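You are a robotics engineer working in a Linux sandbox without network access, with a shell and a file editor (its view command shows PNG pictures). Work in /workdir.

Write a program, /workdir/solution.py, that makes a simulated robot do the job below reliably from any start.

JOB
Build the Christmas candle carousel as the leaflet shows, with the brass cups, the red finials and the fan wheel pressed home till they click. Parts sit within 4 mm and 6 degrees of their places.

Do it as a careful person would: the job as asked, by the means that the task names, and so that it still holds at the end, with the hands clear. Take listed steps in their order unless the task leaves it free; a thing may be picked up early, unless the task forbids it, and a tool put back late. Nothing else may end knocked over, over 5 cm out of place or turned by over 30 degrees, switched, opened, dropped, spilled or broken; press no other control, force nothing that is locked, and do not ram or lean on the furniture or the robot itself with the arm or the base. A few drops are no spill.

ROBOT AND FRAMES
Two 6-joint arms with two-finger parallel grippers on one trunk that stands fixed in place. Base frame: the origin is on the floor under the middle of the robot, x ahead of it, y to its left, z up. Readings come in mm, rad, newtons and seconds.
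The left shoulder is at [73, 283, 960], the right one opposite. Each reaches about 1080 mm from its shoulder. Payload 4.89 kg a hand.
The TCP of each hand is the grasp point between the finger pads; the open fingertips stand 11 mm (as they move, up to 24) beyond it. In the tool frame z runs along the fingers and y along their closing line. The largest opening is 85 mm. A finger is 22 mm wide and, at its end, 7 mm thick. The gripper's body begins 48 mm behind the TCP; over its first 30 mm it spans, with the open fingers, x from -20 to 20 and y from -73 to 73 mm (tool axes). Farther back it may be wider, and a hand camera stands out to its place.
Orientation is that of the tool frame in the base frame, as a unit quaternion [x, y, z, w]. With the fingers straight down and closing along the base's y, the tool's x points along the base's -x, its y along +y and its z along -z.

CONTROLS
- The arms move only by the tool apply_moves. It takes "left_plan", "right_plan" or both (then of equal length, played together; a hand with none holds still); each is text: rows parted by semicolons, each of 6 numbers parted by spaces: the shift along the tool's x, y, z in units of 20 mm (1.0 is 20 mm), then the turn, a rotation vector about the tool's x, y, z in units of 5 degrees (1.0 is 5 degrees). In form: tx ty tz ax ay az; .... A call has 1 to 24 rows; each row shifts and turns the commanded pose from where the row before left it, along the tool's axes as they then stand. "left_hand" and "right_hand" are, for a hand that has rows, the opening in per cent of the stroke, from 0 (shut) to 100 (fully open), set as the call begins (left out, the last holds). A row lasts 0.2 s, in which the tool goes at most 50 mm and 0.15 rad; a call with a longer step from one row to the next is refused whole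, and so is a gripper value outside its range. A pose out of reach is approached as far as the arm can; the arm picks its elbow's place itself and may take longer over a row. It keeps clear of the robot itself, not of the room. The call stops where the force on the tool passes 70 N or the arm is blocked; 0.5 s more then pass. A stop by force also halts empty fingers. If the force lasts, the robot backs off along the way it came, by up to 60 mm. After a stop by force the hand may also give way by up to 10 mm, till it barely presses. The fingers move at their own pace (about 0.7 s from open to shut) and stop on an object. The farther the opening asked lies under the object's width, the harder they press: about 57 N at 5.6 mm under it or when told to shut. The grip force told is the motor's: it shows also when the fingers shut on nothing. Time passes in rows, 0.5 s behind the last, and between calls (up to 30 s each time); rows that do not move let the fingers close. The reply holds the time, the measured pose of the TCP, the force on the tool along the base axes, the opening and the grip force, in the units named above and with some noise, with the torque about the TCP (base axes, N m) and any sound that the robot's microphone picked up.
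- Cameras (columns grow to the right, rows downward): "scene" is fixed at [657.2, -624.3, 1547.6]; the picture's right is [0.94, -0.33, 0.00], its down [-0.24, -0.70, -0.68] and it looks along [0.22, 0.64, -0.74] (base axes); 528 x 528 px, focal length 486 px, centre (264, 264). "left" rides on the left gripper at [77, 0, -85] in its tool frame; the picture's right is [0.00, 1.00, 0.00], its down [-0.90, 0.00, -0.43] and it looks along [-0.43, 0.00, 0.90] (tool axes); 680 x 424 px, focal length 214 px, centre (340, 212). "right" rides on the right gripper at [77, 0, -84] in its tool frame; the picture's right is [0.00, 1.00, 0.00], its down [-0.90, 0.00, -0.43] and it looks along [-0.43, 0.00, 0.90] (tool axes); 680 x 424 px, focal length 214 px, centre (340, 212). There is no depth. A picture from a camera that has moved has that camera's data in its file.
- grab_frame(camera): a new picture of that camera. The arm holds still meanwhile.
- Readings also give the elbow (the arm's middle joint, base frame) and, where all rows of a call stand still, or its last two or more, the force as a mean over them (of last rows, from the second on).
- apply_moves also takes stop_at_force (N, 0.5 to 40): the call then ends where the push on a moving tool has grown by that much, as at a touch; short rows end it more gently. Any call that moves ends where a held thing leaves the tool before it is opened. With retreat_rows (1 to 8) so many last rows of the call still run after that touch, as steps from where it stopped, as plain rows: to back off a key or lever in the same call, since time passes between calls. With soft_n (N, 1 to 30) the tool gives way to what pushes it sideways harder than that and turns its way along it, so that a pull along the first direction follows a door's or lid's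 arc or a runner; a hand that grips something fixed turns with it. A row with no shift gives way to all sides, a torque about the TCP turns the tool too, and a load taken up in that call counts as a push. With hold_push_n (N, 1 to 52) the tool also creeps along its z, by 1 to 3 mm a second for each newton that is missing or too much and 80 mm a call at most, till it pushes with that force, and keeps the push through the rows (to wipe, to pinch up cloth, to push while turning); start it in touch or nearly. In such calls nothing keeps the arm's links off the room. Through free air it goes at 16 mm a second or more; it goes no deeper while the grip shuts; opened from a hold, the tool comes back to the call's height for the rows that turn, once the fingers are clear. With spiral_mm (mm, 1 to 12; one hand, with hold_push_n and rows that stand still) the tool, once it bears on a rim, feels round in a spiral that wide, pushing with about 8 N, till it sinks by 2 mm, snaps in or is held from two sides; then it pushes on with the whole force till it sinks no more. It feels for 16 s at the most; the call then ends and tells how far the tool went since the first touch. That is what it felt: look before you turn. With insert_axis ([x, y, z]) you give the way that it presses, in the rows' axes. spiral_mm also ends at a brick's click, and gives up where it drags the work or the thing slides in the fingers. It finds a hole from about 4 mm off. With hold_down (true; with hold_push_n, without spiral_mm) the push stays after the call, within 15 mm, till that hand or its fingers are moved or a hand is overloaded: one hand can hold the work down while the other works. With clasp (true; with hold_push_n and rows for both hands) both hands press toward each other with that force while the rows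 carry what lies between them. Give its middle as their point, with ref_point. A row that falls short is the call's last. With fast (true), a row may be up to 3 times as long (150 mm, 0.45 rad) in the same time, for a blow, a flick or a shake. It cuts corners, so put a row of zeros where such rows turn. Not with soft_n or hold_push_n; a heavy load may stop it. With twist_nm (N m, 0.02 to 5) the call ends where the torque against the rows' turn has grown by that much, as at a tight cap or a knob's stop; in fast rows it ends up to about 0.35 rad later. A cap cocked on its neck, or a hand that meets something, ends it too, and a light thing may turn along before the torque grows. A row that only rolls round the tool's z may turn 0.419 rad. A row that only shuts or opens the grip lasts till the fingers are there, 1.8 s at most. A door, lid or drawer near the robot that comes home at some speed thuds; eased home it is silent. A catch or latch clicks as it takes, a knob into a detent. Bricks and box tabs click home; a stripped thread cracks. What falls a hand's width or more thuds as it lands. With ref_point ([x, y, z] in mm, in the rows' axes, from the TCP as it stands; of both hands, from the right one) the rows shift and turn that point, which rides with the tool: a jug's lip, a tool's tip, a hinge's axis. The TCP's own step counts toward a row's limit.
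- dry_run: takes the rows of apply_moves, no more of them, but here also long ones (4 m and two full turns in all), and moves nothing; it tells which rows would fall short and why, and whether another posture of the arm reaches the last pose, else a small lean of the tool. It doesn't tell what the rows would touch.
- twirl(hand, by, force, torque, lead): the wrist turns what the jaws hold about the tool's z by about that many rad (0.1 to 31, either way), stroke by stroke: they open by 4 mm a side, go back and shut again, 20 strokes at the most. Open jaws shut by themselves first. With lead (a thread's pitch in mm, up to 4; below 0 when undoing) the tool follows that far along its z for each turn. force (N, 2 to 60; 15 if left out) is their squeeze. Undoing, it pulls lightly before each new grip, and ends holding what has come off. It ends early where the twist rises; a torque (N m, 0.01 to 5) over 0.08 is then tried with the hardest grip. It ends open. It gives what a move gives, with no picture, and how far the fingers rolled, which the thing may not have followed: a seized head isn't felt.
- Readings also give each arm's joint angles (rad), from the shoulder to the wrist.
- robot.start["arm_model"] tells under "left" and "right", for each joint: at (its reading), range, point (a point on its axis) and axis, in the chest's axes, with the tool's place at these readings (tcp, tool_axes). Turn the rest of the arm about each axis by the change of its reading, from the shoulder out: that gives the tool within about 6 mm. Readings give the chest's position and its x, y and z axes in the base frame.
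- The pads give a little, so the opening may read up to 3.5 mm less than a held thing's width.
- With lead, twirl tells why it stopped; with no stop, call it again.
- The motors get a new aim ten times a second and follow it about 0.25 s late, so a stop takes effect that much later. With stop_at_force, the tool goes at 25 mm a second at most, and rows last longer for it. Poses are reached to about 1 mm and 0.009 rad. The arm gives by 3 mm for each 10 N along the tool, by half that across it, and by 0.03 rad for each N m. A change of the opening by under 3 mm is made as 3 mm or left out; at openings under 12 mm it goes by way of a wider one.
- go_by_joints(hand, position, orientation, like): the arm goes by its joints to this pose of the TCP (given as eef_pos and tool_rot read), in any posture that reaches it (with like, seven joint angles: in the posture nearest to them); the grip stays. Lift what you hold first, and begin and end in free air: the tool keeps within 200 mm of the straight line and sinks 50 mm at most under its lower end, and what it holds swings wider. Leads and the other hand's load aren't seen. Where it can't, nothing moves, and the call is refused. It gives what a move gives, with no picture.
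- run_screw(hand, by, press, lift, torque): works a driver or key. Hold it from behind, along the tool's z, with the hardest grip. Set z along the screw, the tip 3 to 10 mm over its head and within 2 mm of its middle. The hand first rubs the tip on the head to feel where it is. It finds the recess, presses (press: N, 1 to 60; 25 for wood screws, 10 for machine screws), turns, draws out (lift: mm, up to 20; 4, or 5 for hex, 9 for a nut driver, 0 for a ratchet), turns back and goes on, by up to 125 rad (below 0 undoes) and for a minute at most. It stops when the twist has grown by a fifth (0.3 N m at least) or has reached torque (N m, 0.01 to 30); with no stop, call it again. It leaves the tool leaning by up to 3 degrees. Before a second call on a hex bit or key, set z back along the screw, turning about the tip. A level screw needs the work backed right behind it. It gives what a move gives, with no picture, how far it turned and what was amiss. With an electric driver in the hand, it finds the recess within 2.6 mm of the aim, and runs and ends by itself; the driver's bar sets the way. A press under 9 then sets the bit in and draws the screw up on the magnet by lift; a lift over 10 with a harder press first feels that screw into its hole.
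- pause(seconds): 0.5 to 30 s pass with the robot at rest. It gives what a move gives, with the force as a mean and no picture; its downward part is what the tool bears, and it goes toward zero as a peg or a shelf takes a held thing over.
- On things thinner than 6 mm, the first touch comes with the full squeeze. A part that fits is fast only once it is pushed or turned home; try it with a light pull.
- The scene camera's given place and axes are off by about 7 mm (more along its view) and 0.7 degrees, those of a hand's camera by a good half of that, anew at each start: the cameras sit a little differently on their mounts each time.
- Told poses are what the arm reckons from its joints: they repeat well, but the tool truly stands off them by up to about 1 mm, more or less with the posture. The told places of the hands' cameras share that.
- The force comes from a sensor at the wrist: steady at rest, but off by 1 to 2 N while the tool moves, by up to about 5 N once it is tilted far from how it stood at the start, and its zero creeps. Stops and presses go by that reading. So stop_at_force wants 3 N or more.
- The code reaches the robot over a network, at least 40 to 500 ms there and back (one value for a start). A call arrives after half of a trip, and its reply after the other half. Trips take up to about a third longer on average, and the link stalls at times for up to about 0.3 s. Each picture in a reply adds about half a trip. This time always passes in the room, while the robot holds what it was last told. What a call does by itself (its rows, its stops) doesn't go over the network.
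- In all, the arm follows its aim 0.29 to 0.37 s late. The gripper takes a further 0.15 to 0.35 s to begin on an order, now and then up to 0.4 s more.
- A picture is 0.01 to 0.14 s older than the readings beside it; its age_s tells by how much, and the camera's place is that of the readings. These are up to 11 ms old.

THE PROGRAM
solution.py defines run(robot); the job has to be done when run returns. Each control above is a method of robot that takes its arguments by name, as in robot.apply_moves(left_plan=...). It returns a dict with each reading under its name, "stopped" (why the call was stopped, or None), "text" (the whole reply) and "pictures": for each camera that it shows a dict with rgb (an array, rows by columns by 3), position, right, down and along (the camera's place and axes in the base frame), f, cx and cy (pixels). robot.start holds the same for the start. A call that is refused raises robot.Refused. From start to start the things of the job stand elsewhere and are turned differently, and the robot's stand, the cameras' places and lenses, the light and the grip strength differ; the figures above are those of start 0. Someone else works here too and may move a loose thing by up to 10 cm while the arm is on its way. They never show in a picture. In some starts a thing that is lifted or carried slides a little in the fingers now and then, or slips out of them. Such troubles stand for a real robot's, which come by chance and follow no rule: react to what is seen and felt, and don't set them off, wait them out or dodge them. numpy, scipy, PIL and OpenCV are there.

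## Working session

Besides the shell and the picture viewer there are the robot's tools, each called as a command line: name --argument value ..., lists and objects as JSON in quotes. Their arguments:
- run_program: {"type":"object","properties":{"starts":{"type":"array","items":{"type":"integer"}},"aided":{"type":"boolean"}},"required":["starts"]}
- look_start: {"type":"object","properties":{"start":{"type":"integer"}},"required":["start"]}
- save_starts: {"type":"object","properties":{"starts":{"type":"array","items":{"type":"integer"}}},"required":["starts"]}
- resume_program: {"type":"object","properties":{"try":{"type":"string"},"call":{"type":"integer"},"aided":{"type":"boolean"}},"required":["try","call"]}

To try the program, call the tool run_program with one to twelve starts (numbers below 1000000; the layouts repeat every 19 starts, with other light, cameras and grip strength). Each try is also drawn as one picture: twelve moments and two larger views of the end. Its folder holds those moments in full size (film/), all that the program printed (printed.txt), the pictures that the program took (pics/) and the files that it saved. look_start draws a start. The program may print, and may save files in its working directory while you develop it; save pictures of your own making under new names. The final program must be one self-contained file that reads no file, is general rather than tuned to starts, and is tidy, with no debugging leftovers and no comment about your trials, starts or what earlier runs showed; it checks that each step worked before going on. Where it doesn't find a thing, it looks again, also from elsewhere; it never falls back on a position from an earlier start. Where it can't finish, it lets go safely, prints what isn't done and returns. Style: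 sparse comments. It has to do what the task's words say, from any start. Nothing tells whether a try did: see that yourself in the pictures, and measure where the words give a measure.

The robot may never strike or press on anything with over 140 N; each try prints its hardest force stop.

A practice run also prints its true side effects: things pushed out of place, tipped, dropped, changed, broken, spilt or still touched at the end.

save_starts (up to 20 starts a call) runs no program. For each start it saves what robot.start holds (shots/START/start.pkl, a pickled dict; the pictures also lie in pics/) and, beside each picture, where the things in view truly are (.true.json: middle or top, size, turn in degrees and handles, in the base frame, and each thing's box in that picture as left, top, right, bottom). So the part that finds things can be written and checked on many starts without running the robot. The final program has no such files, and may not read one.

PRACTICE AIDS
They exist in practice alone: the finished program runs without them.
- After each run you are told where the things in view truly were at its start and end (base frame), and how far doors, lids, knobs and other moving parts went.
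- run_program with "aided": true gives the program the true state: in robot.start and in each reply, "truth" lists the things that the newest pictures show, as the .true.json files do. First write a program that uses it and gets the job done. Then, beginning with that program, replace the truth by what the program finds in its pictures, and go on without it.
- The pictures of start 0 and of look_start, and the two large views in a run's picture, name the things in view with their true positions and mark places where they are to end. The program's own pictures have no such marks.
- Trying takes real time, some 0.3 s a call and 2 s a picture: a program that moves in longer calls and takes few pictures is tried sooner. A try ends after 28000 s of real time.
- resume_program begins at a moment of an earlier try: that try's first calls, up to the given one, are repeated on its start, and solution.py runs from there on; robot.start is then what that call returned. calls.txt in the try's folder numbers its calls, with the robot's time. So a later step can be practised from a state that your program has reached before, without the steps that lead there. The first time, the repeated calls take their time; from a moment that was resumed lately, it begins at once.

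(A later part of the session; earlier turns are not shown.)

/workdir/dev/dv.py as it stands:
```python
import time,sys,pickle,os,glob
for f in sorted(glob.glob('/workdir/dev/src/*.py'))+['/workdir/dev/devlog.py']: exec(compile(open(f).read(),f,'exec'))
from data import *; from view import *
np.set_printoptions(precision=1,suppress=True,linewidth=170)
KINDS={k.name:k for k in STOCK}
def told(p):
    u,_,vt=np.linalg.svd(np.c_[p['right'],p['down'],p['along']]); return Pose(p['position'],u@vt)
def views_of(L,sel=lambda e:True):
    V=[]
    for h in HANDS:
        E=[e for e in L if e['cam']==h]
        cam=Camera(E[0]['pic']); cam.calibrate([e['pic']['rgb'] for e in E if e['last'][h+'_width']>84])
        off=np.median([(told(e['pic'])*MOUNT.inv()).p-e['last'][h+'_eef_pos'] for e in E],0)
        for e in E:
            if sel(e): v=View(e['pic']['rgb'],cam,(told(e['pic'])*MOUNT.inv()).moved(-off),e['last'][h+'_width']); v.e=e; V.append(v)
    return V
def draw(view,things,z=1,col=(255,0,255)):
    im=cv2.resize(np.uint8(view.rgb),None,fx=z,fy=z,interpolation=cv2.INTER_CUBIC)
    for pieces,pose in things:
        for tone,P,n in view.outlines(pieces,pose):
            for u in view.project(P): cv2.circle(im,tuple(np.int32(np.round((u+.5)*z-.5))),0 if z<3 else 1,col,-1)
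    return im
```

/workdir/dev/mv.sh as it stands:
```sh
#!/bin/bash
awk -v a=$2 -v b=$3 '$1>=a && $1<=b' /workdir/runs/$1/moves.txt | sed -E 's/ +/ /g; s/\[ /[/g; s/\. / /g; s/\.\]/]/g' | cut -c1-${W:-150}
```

```bash
cd /workdir/dev; cat src/g_job.py; cat devlog.py build.py
```

```text
# ---------------------------------------------------------------- the job

# x, y, heading and tilt of the left hand as it looks over the table; the right hand mirrors them.
LOOKOUTS = [(620, 480, 0, 0), (790, 480, 0, -20), (860, 450, 0, 12), (850, 200, -12, 12), (740, 170, -20, -20),
            (620, 180, -15, 5), (680, 300, -25, 35)]
SEARCH = [(0, 0), (0, 0), (2, 0), (-2, 0), (1, 1.7), (-1, -1.7), (1, -1.7), (-1, 1.7), (4, 0), (-4, 0), (6, 0), (-6, 0)]
STIFFNESS = np.array([5.0, 5.0, 2.2])
PRESS_LEAN = 21 * DEG


class Job:
    def __init__(self, robot):
        self.arms, self.world = [Arm(robot, hand) for hand in HANDS], World()
        self.random, self.rounds, self.base_ready = np.random.default_rng(0), 0, False
        self.keep_out, self.target, self.mishaps = np.zeros((0, 3)), None, 0

    # ------------------------------------------------------------ moving

    def move(self, arm, poses, **options):
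        why = arm.play(poses, **options)
        self.check_hold(arm)
        if why:
            raise Trouble(why)

    def check_hold(self, arm):
        part = arm.part
        if part and arm.width < 2.5:
            arm.part = None
            self.world.forget(part)
            raise Trouble("the %s slipped out" % part.kind.name)
        if part and abs(arm.width - arm.gripped) > 2:
            arm.gripped = arm.width
            raise Trouble("the %s has shifted in the fingers" % part.kind.name)

    def travel(self, arm, goal, opening=None, lowest=TABLE):
        """Up, across at the least height that is clear, and down to the goal."""
        ground = self.world.ground(arm.part)
        points = hand_points(85) + hand_points(0)[:1] + ([arm.held.out(arm.part.kind.sparse)] if arm.part else [])
        points, height = np.float32(np.vstack(points)), max(arm.pose.p[2], goal.p[2])
        for _ in range(5):
            path = arm.sweep(arm.pose, goal, height)
            p, R = np.array([pose.p for pose in path]), np.array([pose.R for pose in path])
            swept = spread(p, R, points)
            gap = min(ground.gaps(swept, 3)[0].min(), swept[..., 2].min() - lowest,
                      ground.gaps(Posture(arm, p, R).joints, 4)[0].min() - 55)
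            if gap > 17:
                break
            height += 19 - gap
        if height > arm.pose.p[2] + 2:
            self.move(arm, arm.column(arm.pose, arm.pose.p[2], height))
        down = arm.column(goal, height, goal.p[2])
        self.move(arm, path[1:] + path[-1:] * bool(down) + down, still=2, opening=opening)

    def make_way(self, arm, lowest=TABLE):
        """Parks the other arm beside the table."""
        for other in self.arms:
            park = Pose([470, 560 * other.side, 1060], aimed(0, 0))
            if other is not arm and norm(other.pose.p - park.p) > 30:
                self.travel(other, park, lowest=lowest)

    def settle(self, arm, goal):
        for _ in range(3):
            self.move(arm, [goal], step=6, still=1)
            if apart(arm.pose.p, goal.p) < 0.55:
                break

    def touch_down(self, arm, goal, force):
        arm.play([goal], step=2.5, stop_at_force=force)
        self.check_hold(arm)

    def relax(self, arm, zero):
        """Takes the push off the tool."""
        for _ in range(4):
            force = arm.force - zero
            if norm(force) < 3:
                break
            arm.play([arm.aim.moved(force / STIFFNESS)], step=5, pushing=True)

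    def look(self, arm):
        rgb, tool, opening = arm.picture()
        view = View(rgb, arm.camera, tool, opening)
        if arm.part:
            self.watch_hold(arm, view)
            hulls = [corners for _, corners in placed(arm.part.kind.pieces, tool * arm.held)]
            view.blind |= cv2.dilate(view.shadow(hulls), disc(2))
        view.mind(self.world.racks)
        self.world.watch(view, arm.part)
        return view

    def look_round(self):
        """Both hands look over the table, each round from somewhat other places."""
        ground, views = self.world.ground(), []
        for arm in self.arms:
            self.make_way(arm, lowest=930)
            pictures = []
            for x, y, heading, tilt in LOOKOUTS:
                shift = self.random.uniform(-1, 1, 3) * [25, 50, 0] * (self.rounds > 0)
                pose = Pose(shift + [x, y * arm.side, 1000], aimed(heading * arm.side * DEG, tilt * DEG))
                gap = ground.gaps(arm.in_reach(pose).out(np.vstack(hand_points(85))), 4)[0]
                self.travel(arm, arm.in_reach(pose.moved(max(30 - gap, 0) * UP)), STROKE, lowest=930)
                pictures.append(arm.picture())
            if not self.rounds:
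                arm.camera.calibrate([rgb for rgb, _, _ in pictures])
            views += [View(rgb, arm.camera, tool, opening) for rgb, tool, opening in pictures]
        self.rounds += 1
        self.world.take_stock(views)

    # ------------------------------------------------------------ taking and leaving

    def pick(self, arm, part, grasp, tool, opening):
        """Looks closely, then grips the part. Gives False if the look calls for a new plan."""
        planned, grip = part.pose, part.pose.inv() * tool
        over = part.top - tool.out(hand_points(opening)[0])[:, 2].min()
        self.make_way(arm)
        self.travel(arm, arm.in_reach(tool.moved((over + 25) * UP)), opening)
        views = []
        for height in (min(over + 5, 28), 0):
            views.insert(0, self.look(arm))
            if part.seat:
                self.world.locate_carousel(views)
            else:
                self.world.refit(part, views)
            changed = norm(part.middle - planned.out(part.kind.middle)) > 4 or between(part.pose.axis, planned.axis) > 5 * DEG
            if changed or self.world.stale:
                return False
            tool = part.pose * grip
            if height:
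                self.move(arm, arm.column(tool, arm.pose.p[2] + 22, tool.p[2] + height), step=15, still=1)
        if arm.play([tool.moved((arm.pose.p[2] - tool.p[2] - 4) * UP), tool], step=5, stop_at_force=6):
            raise Trouble("the fingers met something at the " + part.kind.name)
        self.move(arm, [], still=2, opening=0)
        if not -3.5 < arm.width - grasp.width < 2:
            self.move(arm, [], still=2, opening=opening)
            raise Trouble("no good grip on the " + part.kind.name)
        held = arm.pose.inv() * part.pose
        centre = grip.out((fingertip(grasp.width) - 8) * UP)
        error = (held.out(centre) - grip.inv().out(centre)) * [1, 0, 1]
        arm.part, arm.grasp, arm.held, arm.gripped = part, grasp, grip.inv().moved(error), arm.width
        LOG.say("picked", part.kind.name, arm.hand, "lean", round(grasp.lean / DEG), "w", arm.width, "err", error)  #DEV
        return True

    def watch_hold(self, arm, view):
        """Corrects where the held part sits between the fingers."""
        kind, foot = arm.part.kind, (view.tool * arm.held).p
        if kind is CANDLE:
            return
        taller = [corners for part in self.world.parts if part is not arm.part
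                  for _, corners in placed(part.kind.pieces, part.pose) if corners[:, 2].max() > foot[2] + 5]
        pads = (fingertip(arm.width) - 8) * UP
        shift, evidence = slide(kind, arm.held, pads, view.with_blind(view.shadow(taller)))
        LOG.held(arm, view.tool, pads, shift, evidence)  #DEV
        if evidence > 0.045:
            arm.held = shift * arm.held

    def let_go(self, arm, opening):
        """Opens, rises clear of the part and looks back at it."""
        part, arm.part = arm.part, None
        arm.play([], still=2, opening=opening)
        over = part.top - arm.pose.out(hand_points(opening)[0])[:, 2].min()
        top = arm.pose.p[2] + max(over, 0) + 20
        for _ in range(2):
            if not arm.play(arm.column(arm.pose, arm.pose.p[2], top), step=14, still=1):
                break
        return self.look(arm)

    def set_down(self, arm, tool, opening):
        part = arm.part
        place = tool * arm.held
        place = Pose(place.p, self.upright(place.R))
        self.travel(arm, arm.in_reach(tool.moved(25 * UP)))
        view = self.look(arm)
        if view.share("table", place.out(part.kind.sparse) * [1, 1, 0] + TABLE * UP) < 0.3:
            self.world.stale = True
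        tool = place * arm.held.inv()
        self.move(arm, [tool.moved(7 * UP)], step=10, still=1)
        zero = arm.force
        self.touch_down(arm, tool.moved(-6 * UP), 4)
        self.relax(arm, zero)
        pose = arm.pose * arm.held
        part.pose, part.views = pose.moved((TABLE - pose.out(part.kind.corners)[:, 2].min()) * UP), []
        part.seen_close = False
        LOG.say("down", part.kind.name, pose.p - part.pose.p)  #DEV
        view = self.let_go(arm, opening)
        self.world.refit(part, [view])
        part.views = [view]

    @staticmethod
    def upright(R):
        return swing(R[:, 2], UP) @ R if between(R[:, 2], UP) < 10 * DEG else R

    def insert(self, arm, seat, tool, opening):
        world, part = self.world, arm.part
        twist = (world.place_of(seat).inv() * tool * arm.held).yaw
        if seat.symmetry:
            twist -= wrap(twist + seat.local.yaw, seat.symmetry)
        place = world.place_of(seat)

        def over(height, offset=(0, 0)):
            sideways = np.cross(UP, tool.R[:, 1]) * offset[0] + tool.R[:, 1] * offset[1]
            return Pose(place.p + height * UP + sideways, place.R @ spin(twist)) * arm.held.inv()

        def height():
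            return (arm.pose * arm.held).p[2] - place.p[2]

        self.travel(arm, arm.in_reach(over(seat.depth + 24)))
        for offset in SEARCH:
            place = world.locate_seat(seat, [self.look(arm)])
            if Posture(arm, over(0).p, over(0).R).span > 808:
                raise Trouble("the seat of the %s is out of reach" % part.kind.name)
            self.move(arm, [over(seat.depth + 6, offset)], step=7, still=1)
            self.settle(arm, over(seat.depth + 4.5, offset))
            zero, arm.heard = arm.force, ""
            LOG.say("aim", offset, (arm.pose * arm.held).p - place.p)  #DEV
            self.touch_down(arm, over(-5, offset), 8)
            if 3 < height() < seat.depth - 1.8:
                LOG.say("wedged", height())  #DEV
                self.touch_down(arm, arm.pose.moved(-(height() + 8) * UP), 16)
            LOG.say("touch", part.kind.name, (arm.pose * arm.held).p - place.p, "F", arm.force - zero)  #DEV
            if height() < min(0.55 * seat.depth, 12):
                break
            # Meeting the rim early shows that the part has slid down in the fingers.
            if 1.5 < height() - seat.depth < 8:
                arm.held = arm.held.moved((seat.depth - height()) * arm.pose.R[2])
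            self.relax(arm, zero)
            self.move(arm, arm.column(arm.pose, arm.pose.p[2], over(seat.depth + 24).p[2]), step=9, still=1)
        else:
            raise Trouble("the %s does not go in" % part.kind.name)
        part.pose = arm.pose * arm.held
        world.fill(seat, part)
        if seat.clicks and arm.grasp.lean < PRESS_LEAN:
            self.press(arm, seat, zero)
        self.relax(arm, zero)
        if not world.sits(seat, [self.let_go(arm, opening)]):
            raise Trouble("the %s may not be seated" % part.kind.name)

    def press(self, arm, seat, zero):
        """Pushes straight down, easing off sideways, till the part clicks."""
        for _ in range(12):
            force, clicked = arm.force - zero, "snap" in arm.heard or "click" in arm.heard
            if force[2] > 56:
                break
            sink = 2 if clicked else np.clip((60 - force[2]) / STIFFNESS[2], 2, 7)
            if arm.play([arm.aim.moved(force * [1, 1, 0] / STIFFNESS - sink * UP)], step=3.5, still=1, pushing=True) or clicked:
                break
        high = (arm.pose * arm.held).p[2] - self.world.place_of(seat).p[2]
        LOG.say("pressed", seat.kind.name, repr(arm.heard), "F", arm.force - zero, "high", round(high, 1))  #DEV
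        seat.pressed = "snap" in arm.heard or "click" in arm.heard or (high < 1.2 and (arm.force - zero)[2] > 50)

    def press_again(self, seat):
        """Grips a part that sits loosely in its place from above and presses it home."""
        part = seat.part
        holds = [grasp for grasp in grasps(part.kind) if grasp.lean < 31 * DEG]
        stop = Stop(part.kind, part.pose, self.arms, holds, 0)
        stop.check(self.world.ground(part))
        costs = stop.cost + np.array([[grasp.cost + 4 * grasp.lean] for grasp in holds]) + self.doubt(stop.cost.shape)
        if costs.min() == np.inf:
            raise Trouble("the %s can't be reached to press it" % part.kind.name)
        a, g, k = np.unravel_index(costs.argmin(), costs.shape)
        arm, opening = self.arms[a], int(stop.opening[g, k])
        if self.pick(arm, part, holds[g], Pose(stop.p[g, k], stop.R[g, k]), opening):
            zero, arm.heard = arm.force, ""
            self.press(arm, seat, zero)
            self.relax(arm, zero)
            if not (self.world.sits(seat, [self.let_go(arm, opening)]) and seat.pressed):
                raise Trouble("the %s did not click" % part.kind.name)

    # ------------------------------------------------------------ choosing moves

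    def doubt(self, shape):
        """Random costs that make for other grasps after a mishap."""
        return self.random.uniform(0, min(0.5 * (self.mishaps - 1), 2), shape) if self.mishaps > 1 else 0

    def seat_stops(self, seat):
        kind, holds, stops = seat.kind, grasps(seat.kind), []
        added = np.array([[0.5 * grasp.cost + 6 * (seat.clicks and grasp.lean > PRESS_LEAN)] for grasp in holds])
        for twist in (0, 60 * DEG) if kind is TURNTABLE else [0]:
            pose = self.world.base.pose * Pose(self.world.in_base(seat).p, spin(twist))
            # A tree right behind the shaft is the hardest to put in.
            extra = 5 * max(pose.R[0] @ unit(hole) - 0.5 for hole in TREE_HOLES) if kind is TURNTABLE else 0
            stops.append(Stop(kind, pose, self.arms, holds, kind.period, extra, seat.depth - 10, seat, added))
        return stops

    def relay_stops(self, part, holds, shunned=()):
        """Places on the table where the part may wait: standing, or lying any way round."""
        kind, stops = part.kind, []
        ways = [(0, heading * DEG, kind.shaky) for heading in (range(0, 180, 30) if kind.flat else [0])]
        if part.pose.tilt > 30 * DEG:
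            side = min(kind.rests, key=lambda tilt: abs(tilt - 95))
            ways += [(side, heading * DEG, 0.5) for heading in range(0, 360, 45)]
        radius = max(kind.radius, kind.height / 2 * (len(ways) > 6))
        for spot, cost in self.world.free_spots(part, radius, np.vstack([self.keep_out, *shunned])):
            for tilt, heading, extra in ways:
                pose = kind.resting(spot, tilt, heading, TABLE + 3 * (kind is FINIAL and not tilt))
                stops.append(Stop(kind, pose, self.arms, holds, kind.period * kind.flat, cost + extra))
        return stops

    def start_stop(self, part):
        kind, holds = part.kind, grasps(part.kind)
        return Stop(kind, part.pose, self.arms, holds, kind.period, rise=kind.peg * part.racked,
                    added=self.doubt((2, len(holds), 24)))

    def carry(self, part, move):
        arm, grasp, take, stop, leave = move
        LOG.plan(part, move)  #DEV
        if self.pick(arm, part, grasp, *take):
            self.move(arm, arm.column(arm.pose, arm.pose.p[2], arm.pose.p[2] + 25), step=9)
            if stop.seat:
                self.insert(arm, stop.seat, *leave)
            else:
                self.set_down(arm, *leave)

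    def advance(self, kind):
        """One move toward seating a part of this kind."""
        seats = [seat for seat in self.world.seats if seat.kind is kind and not seat.part]
        parts = self.world.loose(kind)
        if not parts:
            raise Trouble("no %s is found" % kind.name)
        goals, ways = [self.seat_stops(seat) for seat in seats], []
        for part in parts:
            start, ground, relays = self.start_stop(part), self.world.ground(part), None
            ways.append([first_move(start, [], stops, ground) for stops in goals])
            for k, stops in enumerate(goals):
                if ways[-1][k][0] > 8:
                    relays = relays or self.relay_stops(part, grasps(kind))
                    ways[-1][k] = first_move(start, relays, stops, ground)
        costs = np.minimum([[cost for cost, _ in row] for row in ways], 99)
        i, j = min(zip(*linear_sum_assignment(costs)), key=lambda pair: costs[pair])
        if costs[i, j] == 99:
            i, j = np.unravel_index(costs.argmin(), costs.shape)
        LOG.say("cost", kind.name, costs.tolist() and np.round(costs).astype(int).tolist())  #DEV
        if ways[i][j][1]:
            self.carry(parts[i], ways[i][j][1])
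        elif not self.free(parts):
            raise Trouble("the %s can't be reached" % kind.name)

    def put_aside(self, parts, shunned=()):
        """Moves the tallest of the parts that can be moved to a free spot. Gives False if there is none."""
        for part in sorted(parts, key=lambda part: -part.top):
            stops = self.relay_stops(part, grasps(part.kind), shunned)
            move = stops and first_move(self.start_stop(part), [], stops, self.world.ground(part))[1]
            if move:
                self.carry(part, move)
                return True
        return False

    def free(self, parts):
        """Moves a thing away that crowds one of the parts."""
        outline = np.vstack([part.pose.out(part.kind.sparse) for part in parts])
        near = cKDTree(outline[:, :2])
        crowd = [other for other in self.world.loose() if other not in parts and not other.racked
                 and near.query(other.pose.out(other.kind.sparse)[:, :2])[0].min() < 45]
        return self.put_aside(crowd, [outline + 40 * level(a) for a in range(6)])

    # ------------------------------------------------------------ the base

    def in_the_way(self, target):
        start = self.world.base.pose.p
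        track = np.linspace(start, target, 12)[:, :2]
        parts = []
        for part in self.world.loose():
            gaps = np.linalg.norm(part.pose.out(part.kind.sparse)[:, None, :2] - track, axis=2).min(0) - BASE.radius
            if not part.racked and (gaps.min() < min(14, gaps[0] - 1) or gaps[-1] < min(26, gaps[0] - 1)):
                parts.append(part)
        return parts

    def building_spot(self):
        """Where both arms reach all of the base, with little to clear away."""
        world, survey = self.world, self.world.survey
        free = survey.table.copy()
        edge = cv2.distanceTransform(free, cv2.DIST_L2, 5) * survey.CELL - BASE.radius
        free[:] = 1
        free[survey.cells(world.fixed)] = 0
        gaps = cv2.distanceTransform(free, cv2.DIST_L2, 5) * survey.CELL - BASE.radius
        start, left, right = world.base.pose.p, self.arms[0].root, self.arms[1].root

        def cost(target):
            track = gaps[survey.cells(np.linspace(start, target, 12))]
            if edge[survey.cells([target])][0] < 8 or track.min() < min(10, track[0] - 2):
                return np.inf
            far = np.maximum([apart(target + [69, 48, 0], right) - 890, apart(target, left) - 800, 1.5 * (45 - track[-1])], 0)
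            return ((far / 35) ** 2).sum() + sum(0.6 + 0.4 * part.kind.shaky for part in self.in_the_way(target))

        return min([start] + [np.array([x, y, TABLE]) for x in range(720, 900, 12) for y in range(-120, 200, 12)], key=cost)

    def bring_base(self):
        """One move toward having the base at its building spot."""
        world = self.world
        if self.target is None:
            self.target = self.building_spot()
            LOG.say("target", self.target, world.base.pose.p, [part.kind.name for part in self.in_the_way(self.target)])  #DEV
        track = np.linspace(world.base.pose.p, self.target, 12)
        self.keep_out = np.vstack([slab(circle(r, 400), 0) + p for p in track for r in (40, 80, 120)])
        parts = self.in_the_way(self.target)
        if apart(world.base.pose.p, self.target) < 12:
            self.base_ready = True
        elif not parts:
            self.drag_base()
        elif not (self.put_aside(parts) or self.free(parts)):
            raise Trouble("the way for the base can't be cleared")

    def drag_base(self):
        """Presses two fingertips on the base and draws it over the table."""
        world, ground = self.world, self.world.ground(self.world.base)
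        shift = self.target - world.base.pose.p
        contact, ways = world.base.pose.p + 25 * unit(shift) + (RACK - TABLE) * UP, []
        for arm, tilt, flip in itertools.product(self.arms, range(-35, 36, 5), (0, math.pi)):
            R = aimed(bearing(shift), tilt * DEG) @ spin(flip)
            p = contact - fingertip(56) * R[:, 2] + 11 * abs(R[2, 0]) * UP + np.outer(np.linspace(0, 1, 8), shift)
            Rs = np.array([R] * len(p))
            cost = (hand_cost(ground, p - 3 * UP, Rs, 56) + arm_cost(ground, Posture(arm, p, Rs))).max()
            ways.append((cost + Posture(arm, p[0] + 50 * UP, R).strain(), arm, Pose(p[0], R)))
        cost, arm, tool = min(ways, key=lambda way: way[0])
        LOG.say("drag", arm.hand, round(cost, 1), shift, round(between(tool.axis, -UP) / DEG))  #DEV
        if cost == np.inf:
            raise Trouble("the base can't be reached")
        self.make_way(arm)
        self.travel(arm, tool.moved(45 * UP), 56)
        planned = world.base.pose.p
        world.locate_carousel([self.look(arm)])
        if world.stale or apart(planned, world.base.pose.p) > 6:
            return
        self.move(arm, [tool.moved(8 * UP)], step=10, still=1)
        zero = arm.force
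        self.touch_down(arm, tool.moved(-8 * UP), 5)
        pushed = arm.aim.moved(-(13 - (arm.force - zero)[2]) / STIFFNESS[2] * UP)
        arm.play([pushed, pushed, pushed.moved(shift + 3 * unit(shift))], step=6, still=1, pushing=True)
        world.set_base(world.base.pose.moved(shift))
        for _ in range(2):
            arm.play(arm.column(arm.pose, arm.pose.p[2], tool.p[2] + 70), step=15, still=1)
        world.locate_carousel([self.look(arm)])

    # ------------------------------------------------------------ the whole

    def free_hands(self):
        """Puts down whatever is still held and lifts both hands clear."""
        for arm in self.arms:
            part = arm.part
            if part and not part.seat:
                try:
                    self.move(arm, arm.column(arm.pose, arm.pose.p[2], arm.pose.p[2] + 30), step=10)
                    hold = Grasp(arm.held.inv(), arm.grasp.width, 0)
                    ground, stops = self.world.ground(part), self.relay_stops(part, [hold])
                    for stop in stops:
                        stop.check(ground)
                    index = self.arms.index(arm)
                    stop = min(stops, key=lambda stop: stop.best[index].min(), default=None)
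                    if stop and stop.cost[index].min() < np.inf:
                        self.set_down(arm, *stop.hand(index, 0, stop.cost[index, 0].argmin()))
                except Trouble:
                    pass
            if arm.part:
                arm.part.pose = arm.pose * arm.held
                self.let_go(arm, arm.grasp.width + 9)

    def step(self):
        world = self.world
        if world.stale:
            self.look_round()
            self.target = None
        elif not self.base_ready:
            self.bring_base()
        else:
            self.keep_out = np.vstack([slab(circle(r, 400), 0) + world.base.pose.p for r in (110, 125)])
            seat = next(seat for seat in world.seats if not seat.done)
            loose = [other for other in world.seats if other.kind is seat.kind and other.part and not other.done]
            if loose:
                self.press_again(loose[0])
            else:
                self.advance(seat.kind)

    def run(self):
        world, most, idle, checked = self.world, 0, 0, False
        while idle < 30 and self.mishaps < 4:
            done = sum(seat.done for seat in world.seats)
            if done > most:
                most, self.mishaps, idle = done, 0, 0
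            idle += 1
            try:
                if done == len(world.seats) and not world.stale:
                    if checked:
                        break
                    world.stale = True
                checked = world.stale
                self.step()
            except Trouble as trouble:
                LOG.say("TROUBLE", trouble)  #DEV
                self.mishaps += 1
                self.free_hands()
                world.stale = True
        for arm in self.arms:
            self.make_way(arm, lowest=930)
        missing = [seat.kind.name for seat in world.seats if not seat.done]
        print("Not done: " + ", ".join(missing) if missing else "The carousel is built.")


def run(robot):
    robot = LOG.open(robot)  #DEV
    job = Job(robot)
    LOG.job = job  #DEV
    job.run()
import time, pickle, traceback
np.set_printoptions(precision=1, suppress=True, linewidth=200)
class Log:
    NAMES = {'carousel base': 'base', 'fir tree': 'tree', 'candle cup': 'cup'}
    file = None; calls = 0; t = 0; true = []; records = []; job = None
    def open(self, robot):
        self.file = open('log.txt', 'w'); self.moves = open('moves.txt', 'w'); self.pk = open('looks.pkl', 'wb'); log = self
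        class Proxy:
            start = robot.start
            def apply_moves(s, **k):
                log.calls += 1; r = robot.apply_moves(**k); log.t = r['t']; return r
            def grab_frame(s, **k):
                log.calls += 1; r = robot.grab_frame(**k); log.true = r.get('truth', []); return r
        return Proxy()
    def say(self, *a):
        a = [round(float(v), 2) if isinstance(v, np.floating) else v for v in a]
        print('%d %.0f' % (self.calls, time.process_time()), *a, file=self.file, flush=True)
        if a[0] == 'TROUBLE' and self.file: print(self.calls, *a)
    def truth(self, name, p):
        T = [t for t in self.true if self.NAMES.get(t['name'], t['name']) == name]
        if not T: return ''
        t = min(T, key=lambda t: apart(t['centre'], p))
        return '| true %s y%d t%d' % (np.array(t['centre']), t['yaw'], t['tilt']) if apart(t['centre'], p) < 45 else ''
    def move(self, arm, r, aim, options):
        if not self.file: return
        print(self.calls, r['t'], arm.hand[0], arm.pose.p, 'e', arm.pose.p - aim.p, '%.1f' % (arm.pose.angle_to(aim) / DEG), 'F', arm.force, 'w', arm.width, r.get('heard', ''), (r['stopped'] or '')[:70], options or '', file=self.moves, flush=True)
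        if r.get('heard') and r['heard'] != 'snap': self.say('heard', r['heard'])
    def picture(self, arm, picture, tool):
        w = self.job.world
        pickle.dump(dict(call=self.calls, hand=arm.hand, tool=(tool.p, tool.R), width=arm.width, seat=(arm.camera.seat.p, arm.camera.seat.R), f=picture['f'], cx=picture['cx'], cy=picture['cy'],
                         colour=arm.camera.table_colour, held=arm.part and (arm.part.kind.name, arm.held.p, arm.held.R), racks=w.racks, truth=self.true,
                         parts=[(q.kind.name, q.pose.p, q.pose.R, q.seat is not None) for q in w.parts if q is not arm.part]), self.pk); self.pk.flush()
    def held(self, arm, tool, pads, shift, evidence):
        k = arm.part.kind; c = (tool * arm.held).out(k.height / 2 * UP)
        self.say('slid' if evidence > 0.045 else 'held', k.name, '%.3f' % evidence, shift.out(pads) - pads, '%.0f' % (rotvec(shift.R)[1] / DEG), 'at', c, self.truth(k.name, c))
    def plan(self, part, move):
        arm, grasp, take, stop, leave = move
        f = lambda t: '%s t%.0f r%.0f s%.0f' % (np.round(t.p), between(t.axis, -UP) / DEG, Posture(arm, t.p, t.R).roll / DEG, Posture(arm, t.p, t.R).span)
        self.say('PLAN', part.kind.name, 't%.0f' % (part.pose.tilt / DEG), arm.hand, 'lean %.0f c%.1f' % (grasp.lean / DEG, grasp.cost), f(take[0]), take[1], '->', 'SEAT' if stop.seat else 'spot t%.0f' % (stop.pose.tilt / DEG), f(leave[0]), leave[1])
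LOG = Log()


import sys,glob
files=sorted(glob.glob('/workdir/dev/src/*.py')); final='final' in sys.argv
s=''
for f in files:
    if not final and f.endswith('d_arm.py'): s+=open('/workdir/dev/devlog.py').read()
    s+=open(f).read()
if final: s=''.join(l for l in s.splitlines(True) if not l.rstrip().endswith('#DEV'))
open('/workdir/solution.py','w').write(s); compile(s,'solution.py','exec'); print(len(s.splitlines()),'lines')
```

```bash
cd /workdir/dev; cat fake.py; cat st.py; cat lg.sh; nproc; free -g; python3 build.py; (time python3 fake.py 4) 2>&1 | tail -40
```

```text
from dv import *
class Robot:
    def __init__(s):
        s.start=pickle.load(open('/workdir/shots/0/start.pkl','rb')); s.r={k:v for k,v in s.start.items()}; s.r['t']=0; s.bad=0
        s.P={h:Pose(s.r[h+'_eef_pos'],Rotation.from_quat(s.r[h+'_tool_rot']).as_matrix()) for h in HANDS}
    def apply_moves(s,**k):
        for a in s.job.arms:
            h=a.hand
            if h+'_plan' in k:
                for row in k[h+'_plan'].split(';'):
                    v=np.array(row.split(),float); assert norm(v[:3])*20<50 and norm(v[3:])*5*DEG<.15
                    s.P[h]=s.P[h]*Pose(v[:3]*20,turn(v[3:]*5*DEG)); s.r['t']+=.2
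                    q=Posture(a,s.P[h].p,s.P[h].R)
                    if q.span>812 or q.forward<200 or abs(q.roll)>3.03: s.bad+=1; LOG.say('BAD',s.P[h].p,q.span,q.forward,q.roll)
                s.r[h+'_eef_pos']=s.P[h].p; s.r[h+'_tool_rot']=Rotation.from_matrix(s.P[h].R).as_quat(); s.r['t']+=.9; LOG.t=s.r['t']
        return s.r
class Fake(Job):
    def check_hold(s,arm): pass
    def look_round(s):
        if s.rounds and not all(x.done for x in s.world.seats): raise KeyError('stuck')
        if not s.rounds:
            w=s.world; w.take_stock(s.views)
        s.rounds+=1; s.world.stale=False
    def look(s,arm): return None
    def pick(s,arm,part,grasp,tool,o):
        s.make_way(arm); s.travel(arm,arm.in_reach(tool.moved(50*UP))); s.move(arm,[tool]); s.n+=1
        arm.part,arm.grasp,arm.held=part,grasp,tool.inv()*part.pose; return True
    def set_down(s,arm,tool,o):
        s.travel(arm,arm.in_reach(tool.moved(25*UP))); s.move(arm,[tool]); p=tool*arm.held; arm.part.pose=p.moved((TABLE-p.out(arm.part.kind.corners)[:,2].min())*UP); s.let_go(arm,o)
    def insert(s,arm,seat,tool,o):
        s.travel(arm,arm.in_reach(tool.moved((seat.depth+26)*UP))); s.move(arm,[tool]); arm.part.pose=tool*arm.held; s.world.fill(seat,arm.part); seat.pressed=arm.grasp.lean<PRESS_LEAN; s.let_go(arm,o)
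    def press(s,arm,seat,zero): seat.pressed=True; LOG.say('again',seat.kind.name,arm.hand,round(arm.grasp.lean/DEG))
def world_of(run):
    f='/workdir/dev/cache/%s.pkl'%run
    if not os.path.exists(f):
        L=load(run); V=views_of(L); w=World(); w.take_stock(V); S=w.survey
        os.makedirs('/workdir/dev/cache',exist_ok=True)
        pickle.dump(dict(parts=[(p.kind.name,p.pose.p,p.pose.R) for p in w.parts],racks=w.racks,fixed=w.fixed,bare=S.bare,table=S.table),open(f,'wb'))
    d=pickle.load(open(f,'rb')); w=World(); w.parts=[Part(KINDS[n],Pose(p,R)) for n,p,R in d['parts']]; w.base=[p for p in w.parts if p.kind is BASE][0]
    w.racks,w.fixed=d['racks'],d['fixed']; w.survey=Survey.__new__(Survey); w.survey.bare,w.survey.table=d['bare'],d['table']; w.stale=False
    w.locate_carousel=lambda v:None; w.sits=lambda *a:True
    return w
if __name__=='__main__':
    for k in map(int,sys.argv[1:]):
        run=[r for r in survey_sets() if int(r[-2:])%19==k][0]
        LOG.file=open('/workdir/dev/cache_%d.txt'%k,'w'); LOG.move=lambda *a:None
        w=world_of(run); r=Robot(); j=Fake(r); r.job=j; j.world=w; j.rounds=1; j.n=0; t0=time.time()
        try: j.run(); msg=''
        except KeyError as e: msg='STUCK'
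        print(k,msg,'parts',len(w.parts),'carries',j.n,'bad',r.bad,'sim %.0f'%r.r['t'],'cpu %.0f'%(time.time()-t0),flush=True)
import sys,re,collections,numpy as np,glob
np.set_printoptions(precision=1,suppress=True,linewidth=170)
S=collections.defaultdict(lambda:collections.defaultdict(list))
vec=lambda s:np.array(s.split(),float)
for f in [f for a in sys.argv[1:] for f in sorted(glob.glob(f'/workdir/runs/{a}/log.txt'))]:
    n=0
    for l in open(f):
        if ' PLAN ' in l: n=0
        m=re.search(r' touch ([a-z ]+) \[(.*?)\]',l)
        if m:
            n+=1; v=vec(m[2])
            if n==1: S[m[1]]['n'].append(1); S[m[1]]['xy'].append(np.hypot(*v[:2])); S[m[1]]['z'].append(v[2])
            else: S[m[1]]['n'][-1]+=1
        m=re.search(r' sits ([a-z ]+) ([\d.]+) \[(.*?)\] ([\d.]+)',l)
        if m: S[m[1]]['sits'].append([float(m[2]),vec(m[3])[2],float(m[4])])
        m=re.search(r' pressed ([a-z ]+) (\'.*\') F \[(.*?)\] high (\S+)',l)
        if m: S[m[1]]['press'].append((m[2],round(vec(m[3])[2]),float(m[4])))
for k,d in S.items():
    s=np.array(d['sits']); 
    print(k,'tries',dict(collections.Counter(d['n'])),'xy %.1f'%np.mean(d['xy']),'z',np.percentile(d['z'],[0,25,50,75,100]),'| sits',np.int32(100*np.percentile(s[:,0],[0,5,50])),'z',np.percentile(s[:,1],[0,50,100]),'tilt %.1f'%s[:,2].max())
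    if d['press']: print('    ',dict(collections.Counter(p[0] for p in d['press'])),'F',np.percentile([p[1] for p in d['press']],[0,50,100]),'high',np.percentile([p[2] for p in d['press']],[0,50,100]))
#!/bin/bash
# lg.sh run from to [regex to drop]
awk -v a=$2 -v b=$3 '$1>=a && $1<=b' /workdir/runs/$1/log.txt | grep -vE "${4:-found|carousel}" | sed -E 's/ +/ /g; s/\[ /[/g; s/\. / /g; s/\.\]/]/g' | cut -c1-${W:-150}
2
               total        used        free      shared  buff/cache   available
Mem:               3           0           3           0           0           3
Swap:              0           0           0
1795 lines
The carousel is built.
4  parts 20 carries 23 bad 0 sim 612 cpu 27

real	0m28.799s
user	0m27.776s
sys	0m0.839s
```

```bash
cd /workdir/dev; (python3 fake.py 0 1 2 3 5 6 7 8 9 2>&1 | grep -v "is built" > f1.txt &) ; python3 fake.py 10 11 12 13 14 15 16 17 18 2>&1 | grep -v "is built" > f2.txt; sleep 45; cat f1.txt f2.txt
```

```text
0  parts 20 carries 28 bad 0 sim 677 cpu 43
1  parts 20 carries 26 bad 0 sim 654 cpu 33
2  parts 20 carries 24 bad 0 sim 609 cpu 28
3  parts 20 carries 24 bad 0 sim 638 cpu 26
5  parts 20 carries 25 bad 0 sim 648 cpu 26
6  parts 20 carries 27 bad 0 sim 699 cpu 35
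7  parts 20 carries 24 bad 0 sim 638 cpu 26
8  parts 20 carries 22 bad 0 sim 581 cpu 23
9  parts 20 carries 22 bad 0 sim 571 cpu 25
10  parts 20 carries 27 bad 0 sim 724 cpu 43
11  parts 20 carries 24 bad 0 sim 654 cpu 28
12  parts 20 carries 23 bad 0 sim 577 cpu 26
13  parts 20 carries 27 bad 0 sim 694 cpu 29
0 TROUBLE no cup is found
14 STUCK parts 19 carries 8 bad 0 sim 243 cpu 7
15  parts 20 carries 24 bad 0 sim 579 cpu 24
16  parts 20 carries 23 bad 0 sim 614 cpu 23
17  parts 20 carries 24 bad 0 sim 658 cpu 25
18  parts 20 carries 26 bad 0 sim 676 cpu 30
```

run_program --starts '[1,5,7,10,14]' --aided true

```text
start 1: the program ran to its end; ended at 1016 s after 492 calls; force stops 0; side effects: none; picture: runs/012_start1/film.png
truly, at the start (base frame, mm): carousel base middle [894.0, 60.0, 750.0], turned -95.0 degrees; turntable middle [941.0, -384.0, 831.0], turned 114.0 degrees; fir tree middle [700.0, 428.0, 772.0], turned -110.0 degrees; fir tree middle [694.0, 215.0, 772.0], turned 78.0 degrees; fir tree middle [672.0, 151.0, 772.0], turned -173.0 degrees; pillar middle [800.0, 352.0, 821.0], turned -90.0 degrees; pillar middle [800.0, 292.0, 821.0], turned -90.0 degrees; cross bar middle [736.0, 58.0, 747.0], turned 89.0 degrees; candle middle [815.0, -160.0, 778.0], turned -91.0 degrees; candle middle [814.0, -222.0, 778.0], turned -91.0 degrees; candle middle [813.0, -284.0, 778.0], turned -91.0 degrees; candle middle [812.0, -346.0, 778.0], turned -91.0 degrees; star middle [682.0, 78.0, 770.0], turned 147.0 degrees; finial middle [848.0, 492.0, 750.0], turned 71.0 degrees; finial middle [778.0, -96.0, 750.0], turned -35.0 degrees; candle cup middle [677.0, -334.0, 754.0], turned 130.0 degrees
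truly, at the end (base frame, mm): carousel base middle [763.0, 9.0, 750.0], turned -95.0 degrees; turntable middle [763.0, 9.0, 839.0], turned 146.0 degrees; fir tree middle [728.0, 12.0, 800.0], turned -153.0 degrees; fir tree middle [782.0, 38.0, 801.0], turned -50.0 degrees; fir tree middle [778.0, -22.0, 800.0], turned -92.0 degrees; pillar middle [800.0, 351.0, 821.0], turned -89.0 degrees; pillar middle [769.0, 89.0, 822.0], turned -48.0 degrees; cross bar middle [785.0, -503.0, 747.0], turned -30.0 degrees; candle middle [815.0, -160.0, 778.0], turned -91.0 degrees; candle middle [814.0, -222.0, 778.0], turned -91.0 degrees; candle middle [813.0, -284.0, 778.0], turned -91.0 degrees; candle middle [812.0, -346.0, 778.0], turned -91.0 degrees; star middle [889.0, 235.0, 770.0], turned -180.0 degrees; finial middle [848.0, 492.0, 750.0], turned 71.0 degrees; finial middle [695.0, -192.0, 750.0], turned 91.0 degrees; candle cup middle [827.0, -45.0, 765.0], turned 135.0 degrees
330 TROUBLE the pillar may not be seated
370 TROUBLE no good grip on the pillar
410 TROUBLE no good grip on the pillar
450 TROUBLE no good grip on the pillar
490 TROUBLE no good grip on the pillar
Not done: pillar, cross bar, finial, finial, candle, candle, candle, candle, fan wheel, star

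start 5: the program ran to its end; ended at 1439 s after 732 calls; force stops 0; side effects: none; picture: runs/012_start5/film.png
truly, at the start (base frame, mm): carousel base middle [926.0, 159.0, 750.0], turned 99.0 degrees; turntable middle [1090.0, -139.0, 827.0], turned -124.0 degrees; fir tree middle [685.0, 558.0, 772.0], turned 154.0 degrees; fir tree middle [726.0, 186.0, 772.0], turned 27.0 degrees; fir tree middle [695.0, 99.0, 772.0], turned 102.0 degrees; pillar middle [768.0, 519.0, 821.0], turned -89.0 degrees; pillar middle [769.0, 459.0, 821.0], turned -89.0 degrees; cross bar middle [755.0, 146.0, 747.0], turned -89.0 degrees; candle middle [785.0, -62.0, 778.0], turned -86.0 degrees; candle middle [789.0, -123.0, 778.0], turned -86.0 degrees; candle middle [794.0, -185.0, 778.0], turned -86.0 degrees; candle middle [799.0, -247.0, 778.0], turned -86.0 degrees; star middle [921.0, 557.0, 770.0], turned 50.0 degrees; finial middle [701.0, 321.0, 750.0], turned -15.0 degrees; finial middle [912.0, -15.0, 750.0], turned -178.0 degrees; candle cup middle [804.0, -325.0, 754.0], turned 80.0 degrees
truly, at the end (base frame, mm): carousel base middle [764.0, 93.0, 750.0], turned 99.0 degrees; turntable middle [764.0, 93.0, 839.0], turned -82.0 degrees; fir tree middle [729.0, 88.0, 800.0], turned -143.0 degrees; fir tree middle [777.0, 126.0, 800.0], turned -68.0 degrees; fir tree middle [785.0, 66.0, 800.0], turned -160.0 degrees; pillar middle [751.0, 172.0, 821.0], turned -89.0 degrees; pillar middle [776.0, 14.0, 821.0], turned -126.0 degrees; cross bar middle [763.0, 93.0, 877.0], turned -81.0 degrees; candle middle [839.0, 57.0, 799.0], turned -36.0 degrees; candle middle [824.0, 152.0, 799.0], turned 155.0 degrees; candle middle [703.0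, 35.0, 799.0], turned -125.0 degrees; candle middle [688.0, 130.0, 799.0], turned -105.0 degrees; star middle [763.0, 93.0, 970.0], turned -81.0 degrees; finial middle [751.0, 172.0, 898.0], turned -165.0 degrees; finial middle [776.0, 14.0, 898.0], turned -163.0 degrees; candle cup middle [688.0, 130.0, 765.0], turned 77.0 degrees
315 TROUBLE no good grip on the pillar
386 TROUBLE no good grip on the pillar
627 TROUBLE the fan wheel is not where it was
The carousel is built.

start 7: the program ran to its end; ended at 743 s after 354 calls; force stops 0; side effects: cc finial1 on the floor; picture: runs/012_start7/film.png
truly, at the start (base frame, mm): carousel base middle [892.0, 168.0, 750.0], turned -88.0 degrees; turntable middle [1052.0, -134.0, 831.0], turned -11.0 degrees; fir tree middle [697.0, 571.0, 772.0], turned 135.0 degrees; fir tree middle [790.0, 527.0, 772.0], turned -102.0 degrees; fir tree middle [622.0, 36.0, 772.0], turned 28.0 degrees; pillar middle [750.0, 448.0, 821.0], turned -96.0 degrees; pillar middle [743.0, 388.0, 821.0], turned -96.0 degrees; cross bar middle [721.0, 148.0, 747.0], turned -90.0 degrees; candle middle [759.0, -57.0, 778.0], turned -90.0 degrees; candle middle [759.0, -119.0, 778.0], turned -90.0 degrees; candle middle [759.0, -181.0, 778.0], turned -90.0 degrees; candle middle [759.0, -243.0, 778.0], turned -90.0 degrees; star middle [623.0, 455.0, 770.0], turned 121.0 degrees; finial middle [621.0, 385.0, 750.0], turned 18.0 degrees; finial middle [749.0, 4.0, 750.0], turned -108.0 degrees; candle cup middle [861.0, -235.0, 754.0], turned 155.0 degrees
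truly, at the end (base frame, mm): carousel base middle [609.0, -90.0, 752.0], turned -119.0 degrees; turntable middle [587.0, -90.0, 839.0], turned 1.0 degrees; fir tree middle [622.0, -71.0, 809.0], turned -29.0 degrees; fir tree middle [566.0, -73.0, 794.0], turned -107.0 degrees; fir tree middle [597.0, -125.0, 802.0], turned 73.0 degrees; pillar middle [750.0, 448.0, 821.0], turned -96.0 degrees; pillar middle [743.0, 388.0, 821.0], turned -96.0 degrees; cross bar middle [800.0, 688.0, 747.0], turned 30.0 degrees; candle middle [759.0, -57.0, 778.0], turned -90.0 degrees; candle middle [759.0, -119.0, 778.0], turned -90.0 degrees; candle middle [759.0, -181.0, 778.0], turned -90.0 degrees; candle middle [759.0, -243.0, 778.0], turned -90.0 degrees; finial middle [455.0, -402.0, 10.0], turned 144.0 degrees; candle cup middle [861.0, -235.0, 754.0], turned 155.0 degrees; candle cup middle [640.0, -166.0, 775.0], turned 69.0 degrees; candle cup middle [524.0, -98.0, 746.0], turned 164.0 degrees
33 TROUBLE the finial is not where it was
245 TROUBLE the base is not where it was
288 TROUBLE the base is not found
320 TROUBLE the base is not found
352 TROUBLE the base is not found
Not done: cup, cup, cup, pillar, pillar, cross bar, finial, finial, candle, candle, candle, candle, fan wheel, star

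start 10: the program ran to its end; ended at 935 s after 497 calls; force stops 0; side effects: none; picture: runs/012_start10/film.png
truly, at the start (base frame, mm): carousel base middle [960.0, 10.0, 750.0], turned -98.0 degrees; turntable middle [1059.0, -397.0, 831.0], turned 80.0 degrees; fir tree middle [782.0, 423.0, 751.0], turned -10.0 degrees; fir tree middle [745.0, 416.0, 772.0], turned -116.0 degrees; fir tree middle [785.0, 97.0, 772.0], turned 64.0 degrees; pillar middle [843.0, 325.0, 821.0], turned -90.0 degrees; pillar middle [843.0, 265.0, 821.0], turned -90.0 degrees; cross bar middle [809.0, 2.0, 747.0], turned -89.0 degrees; candle middle [859.0, -207.0, 778.0], turned -90.0 degrees; candle middle [859.0, -269.0, 778.0], turned -90.0 degrees; candle middle [859.0, -331.0, 778.0], turned -90.0 degrees; candle middle [859.0, -393.0, 778.0], turned -90.0 degrees; star middle [725.0, 154.0, 770.0], turned -22.0 degrees; finial middle [732.0, 246.0, 750.0], turned -59.0 degrees; finial middle [744.0, -238.0, 750.0], turned 3.0 degrees; candle cup middle [744.0, -377.0, 754.0], turned 103.0 degrees
truly, at the end (base frame, mm): carousel base middle [810.0, -24.0, 750.0], turned -97.0 degrees; turntable middle [810.0, -24.0, 839.0], turned 143.0 degrees; fir tree middle [831.0, 4.0, 801.0], turned -160.0 degrees; fir tree middle [776.0, -20.0, 800.0], turned -137.0 degrees; fir tree middle [824.0, -57.0, 800.0], turned 148.0 degrees; pillar middle [842.0, 325.0, 821.0], turned -90.0 degrees; pillar middle [843.0, 265.0, 821.0], turned -90.0 degrees; cross bar middle [925.0, 478.0, 747.0], turned 0.0 degrees; candle middle [859.0, -207.0, 778.0], turned -90.0 degrees; candle middle [859.0, -269.0, 778.0], turned -90.0 degrees; candle middle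 [859.0, -331.0, 778.0], turned -90.0 degrees; candle middle [859.0, -393.0, 778.0], turned -90.0 degrees; star middle [725.0, 154.0, 770.0], turned -22.0 degrees; finial middle [732.0, 246.0, 750.0], turned -59.0 degrees; finial middle [744.0, -238.0, 750.0], turned 3.0 degrees; candle cup middle [748.0, 33.0, 765.0], turned 81.0 degrees
375 TROUBLE no good grip on the pillar
415 TROUBLE no good grip on the pillar
455 TROUBLE no good grip on the pillar
495 TROUBLE no good grip on the pillar
Not done: pillar, pillar, cross bar, finial, finial, candle, candle, candle, candle, fan wheel, star

start 14: the program ran to its end; ended at 865 s after 394 calls; force stops 0; side effects: none; picture: runs/012_start14/film.png
truly, at the start (base frame, mm): carousel base middle [843.0, 36.0, 750.0], turned 84.0 degrees; turntable middle [898.0, -265.0, 837.0], turned -93.0 degrees; fir tree middle [622.0, 84.0, 772.0], turned 163.0 degrees; fir tree middle [694.0, 122.0, 772.0], turned -5.0 degrees; fir tree middle [620.0, 335.0, 772.0], turned -15.0 degrees; pillar middle [745.0, 360.0, 821.0], turned -86.0 degrees; pillar middle [750.0, 300.0, 821.0], turned -86.0 degrees; cross bar middle [694.0, -5.0, 747.0], turned -87.0 degrees; candle middle [791.0, -209.0, 778.0], turned -87.0 degrees; candle middle [795.0, -271.0, 778.0], turned -87.0 degrees; candle middle [798.0, -332.0, 778.0], turned -87.0 degrees; candle middle [801.0, -394.0, 778.0], turned -87.0 degrees; star middle [630.0, 280.0, 770.0], turned -88.0 degrees; finial middle [682.0, 169.0, 750.0], turned 98.0 degrees; finial middle [666.0, -253.0, 750.0], turned -82.0 degrees; candle cup middle [895.0, -363.0, 754.0], turned 119.0 degrees
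truly, at the end (base frame, mm): carousel base middle [714.0, -26.0, 750.0], turned 84.0 degrees; turntable middle [714.0, -26.0, 839.0], turned -96.0 degrees; fir tree middle [729.0, -58.0, 800.0], turned -134.0 degrees; fir tree middle [735.0, 3.0, 800.0], turned -93.0 degrees; fir tree middle [680.0, -22.0, 801.0], turned -10.0 degrees; pillar middle [745.0, 360.0, 821.0], turned -86.0 degrees; pillar middle [749.0, 301.0, 821.0], turned -86.0 degrees; cross bar middle [800.0, 517.0, 747.0], turned 30.0 degrees; candle middle [791.0, -209.0, 778.0], turned -87.0 degrees; candle middle [795.0, -271.0, 778.0], turned -87.0 degrees; candle middle [798.0, -332.0, 778.0], turned -87.0 degrees; candle middle [801.0, -394.0, 778.0], turned -87.0 degrees; star middle [630.0, 280.0, 770.0], turned -88.0 degrees; finial middle [682.0, 169.0, 750.0], turned 98.0 degrees; finial middle [666.0, -253.0, 750.0], turned -82.0 degrees; candle cup middle [788.0, 15.0, 765.0], turned 134.0 degrees
277 TROUBLE no good grip on the pillar
317 TROUBLE no good grip on the pillar
352 TROUBLE the pillar is not where it was
392 TROUBLE no good grip on the pillar
Not done: pillar, pillar, cross bar, finial, finial, candle, candle, candle, candle, fan wheel, star
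```

```bash
cd /workdir/dev; ./lg.sh 012_start10 355 376; ./mv.sh 012_start10 368 376; ./lg.sh 012_start1 305 331;  ./mv.sh 012_start1 316 330
```

```text
355 73 aim (0, 0) [0.1 0.7 14.1]
356 73 wedged 7.51
357 73 touch cup [1.1 -0.3 0.6] F [-2.8 -0.7 13.9]
359 73 pressed cup 'snap' F [-0.5 0.5 24.3] high -1.8
365 73 sits cup 0.84 [0 -0.3 -1.4] 0.4 
365 74 cost pillar [[3, 3], [3, 3]]
365 74 PLAN pillar t0 left lean 20 c0.4 [841 327 832] t20 r49 s615 36 -> SEAT [798 -104 832] t20 r-36 s743 36
370 74 refit pillar 0.76 0.8 [843.5 324.5 821 ] 0 moved [-0.1 -0.2 -0.5] | true [843 325 821] y-90 t0
372 74 refit pillar 0.79 0.9 [843.5 324.5 821.1] 0 moved [0.1 -0.1 -0.4] | true [843 325 821] y-90 t0
375 74 TROUBLE no good grip on the pillar
368 692.2 r [471.5 -560.8 1061 ] e [1.5 -0.8 1 ] 0.3 F [0.5 0.4 0.6] w 39.1 
369 697.3 l [841.8 327.2 946.9] e [0.6 0.4 0.6] 0.1 F [-0.3 -0.5 -0.6] w 36.3 {'left_hand': 42.4}
371 699.7 l [841 326.5 859.8] e [0 -0.1 0.1] 0.3 F [-0.5 -0.3 -0.7] w 36.3 
373 701.8 l [840.5 327.1 831.4] e [-0.4 0.5 -0.4] 0.4 F [-0.7 0.1 0.2] w 36.3 {'stop_at_force': 6}
374 703.4 l [841.1 326.5 831.5] e [0.6 -0.6 0.1] 0.0 F [-0.5 -0.1 0.1] w 21.2 {'left_hand': 0.0}
375 704.9 l [841.1 326.5 831.5] e [0 0 0] 0.0 F [-0.3 -0.2 0.1] w 36.1 {'left_hand': 42.4}
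376 706.6 l [840.4 327.1 1000.7] e [-0.7 0.6 0.7] 0.0 F [0 0.1 -1.1] w 36.1 
308 44 slid pillar 0.100 [1 0 -1] -2 at [771.3 89.6 859.1] | true [770 90 859] y-47 t0
308 44 hole [-0.1 0 -0 ]
311 44 aim (0, 0) [-0.5 0.4 17.7]
312 44 touch pillar [1.2 -0.4 11.5] F [1.5 0.2 -1.3]
314 45 held pillar 0.000 [0.5 0 0 ] 0 at [770.6 89 858.7] | true [770 89 858] y-47 t2
314 45 hole [-0.1 0 -0 ]
316 45 aim (0, 0) [0.2 -0.4 17.4]
317 45 touch pillar [0.5 -0.4 12.7] F [1.7 -1.3 1 ]
319 45 held pillar 0.000 [0.5 0 0 ] 0 at [769.4 89.4 858.4] | true [769 89 857] y-47 t2
319 45 hole [-0.1 0 -0 ]
321 45 aim (2, 0) [-2.2 0.1 17.9]
322 45 touch pillar [-2 0.4 14.1] F [-0.2 0.1 1.1]
324 45 held pillar 0.000 [1 0 0] 0 at [767.9 89.3 858 ] | true [767 89 857] y-47 t1
324 45 hole [-0.1 0 -0 ]
326 45 aim (-2, 0) [1.7 0.3 16.9]
327 45 touch pillar [1.8 -0.2 1.7] F [-0.8 -0.5 0.5]
330 45 sits pillar 0.78 [-0.5 -0 4.8] 0.1 | true [769 89 822] y-48 t0
330 45 TROUBLE the pillar may not be seated
316 646.4 l [775 89.7 847.3] e [0.4 -0.3 -0.1] 0.5 F [0.1 0 -0.3] w 18.9 
317 648.3 l [774.8 89.9 842.7] e [0.2 -0.1 17.8] 0.3 F [1.8 -1.3 0.7] w 18.9 stopped in row 6 (left hand): the force on the tool changed by as much {'
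318 650.0 l [774 90.2 866.9] e [-0.8 0.3 -0 ] 0.4 F [0.3 -0.3 -0.6] w 18.9 
320 652.3 l [773.4 88.8 848.5] e [0.8 -0.7 -0.4] 0.2 F [0 -0.1 -0.2] w 18.9 
321 653.6 l [772.5 90 847.8] e [-0.1 0.5 0.4] 0.2 F [0.1 -0.2 -0.3] w 18.9 
322 655.4 l [772.2 90 844.1] e [-0.4 0.5 19.2] 0.4 F [-0.1 -0.1 0.8] w 18.9 stopped in row 5 (left hand): the force on the tool changed by as much {'s
323 657.1 l [772.5 90.2 866.5] e [0.3 0.2 -0.4] 0.0 F [-0.2 -0.3 -0.9] w 18.9 
325 659.4 l [776.9 90 850.1] e [0.2 -0.1 1.2] 0.3 F [0.1 -0.4 0 ] w 18.9 
326 660.7 l [776.2 90 846.9] e [-0.5 -0.1 -0.5] 0.4 F [-0.2 -0.2 -0.3] w 18.9 
327 663.3 l [776.8 89.5 831.6] e [0.1 -0.6 6.7] 0.4 F [-1 -0.7 0.2] w 18.9 stopped in row 9 (left hand): the force on the tool changed by as much {'st
328 665.2 l [776.8 89.5 831.6] e [0 0 0] 0.0 F [-0.3 -0.1 0 ] w 36.3 {'left_hand': 42.4}
329 667.9 l [777.4 90 941.1] e [0.6 0.5 -0.3] 0.0 F [-0.1 -0.3 -0.5] w 36.3 
```

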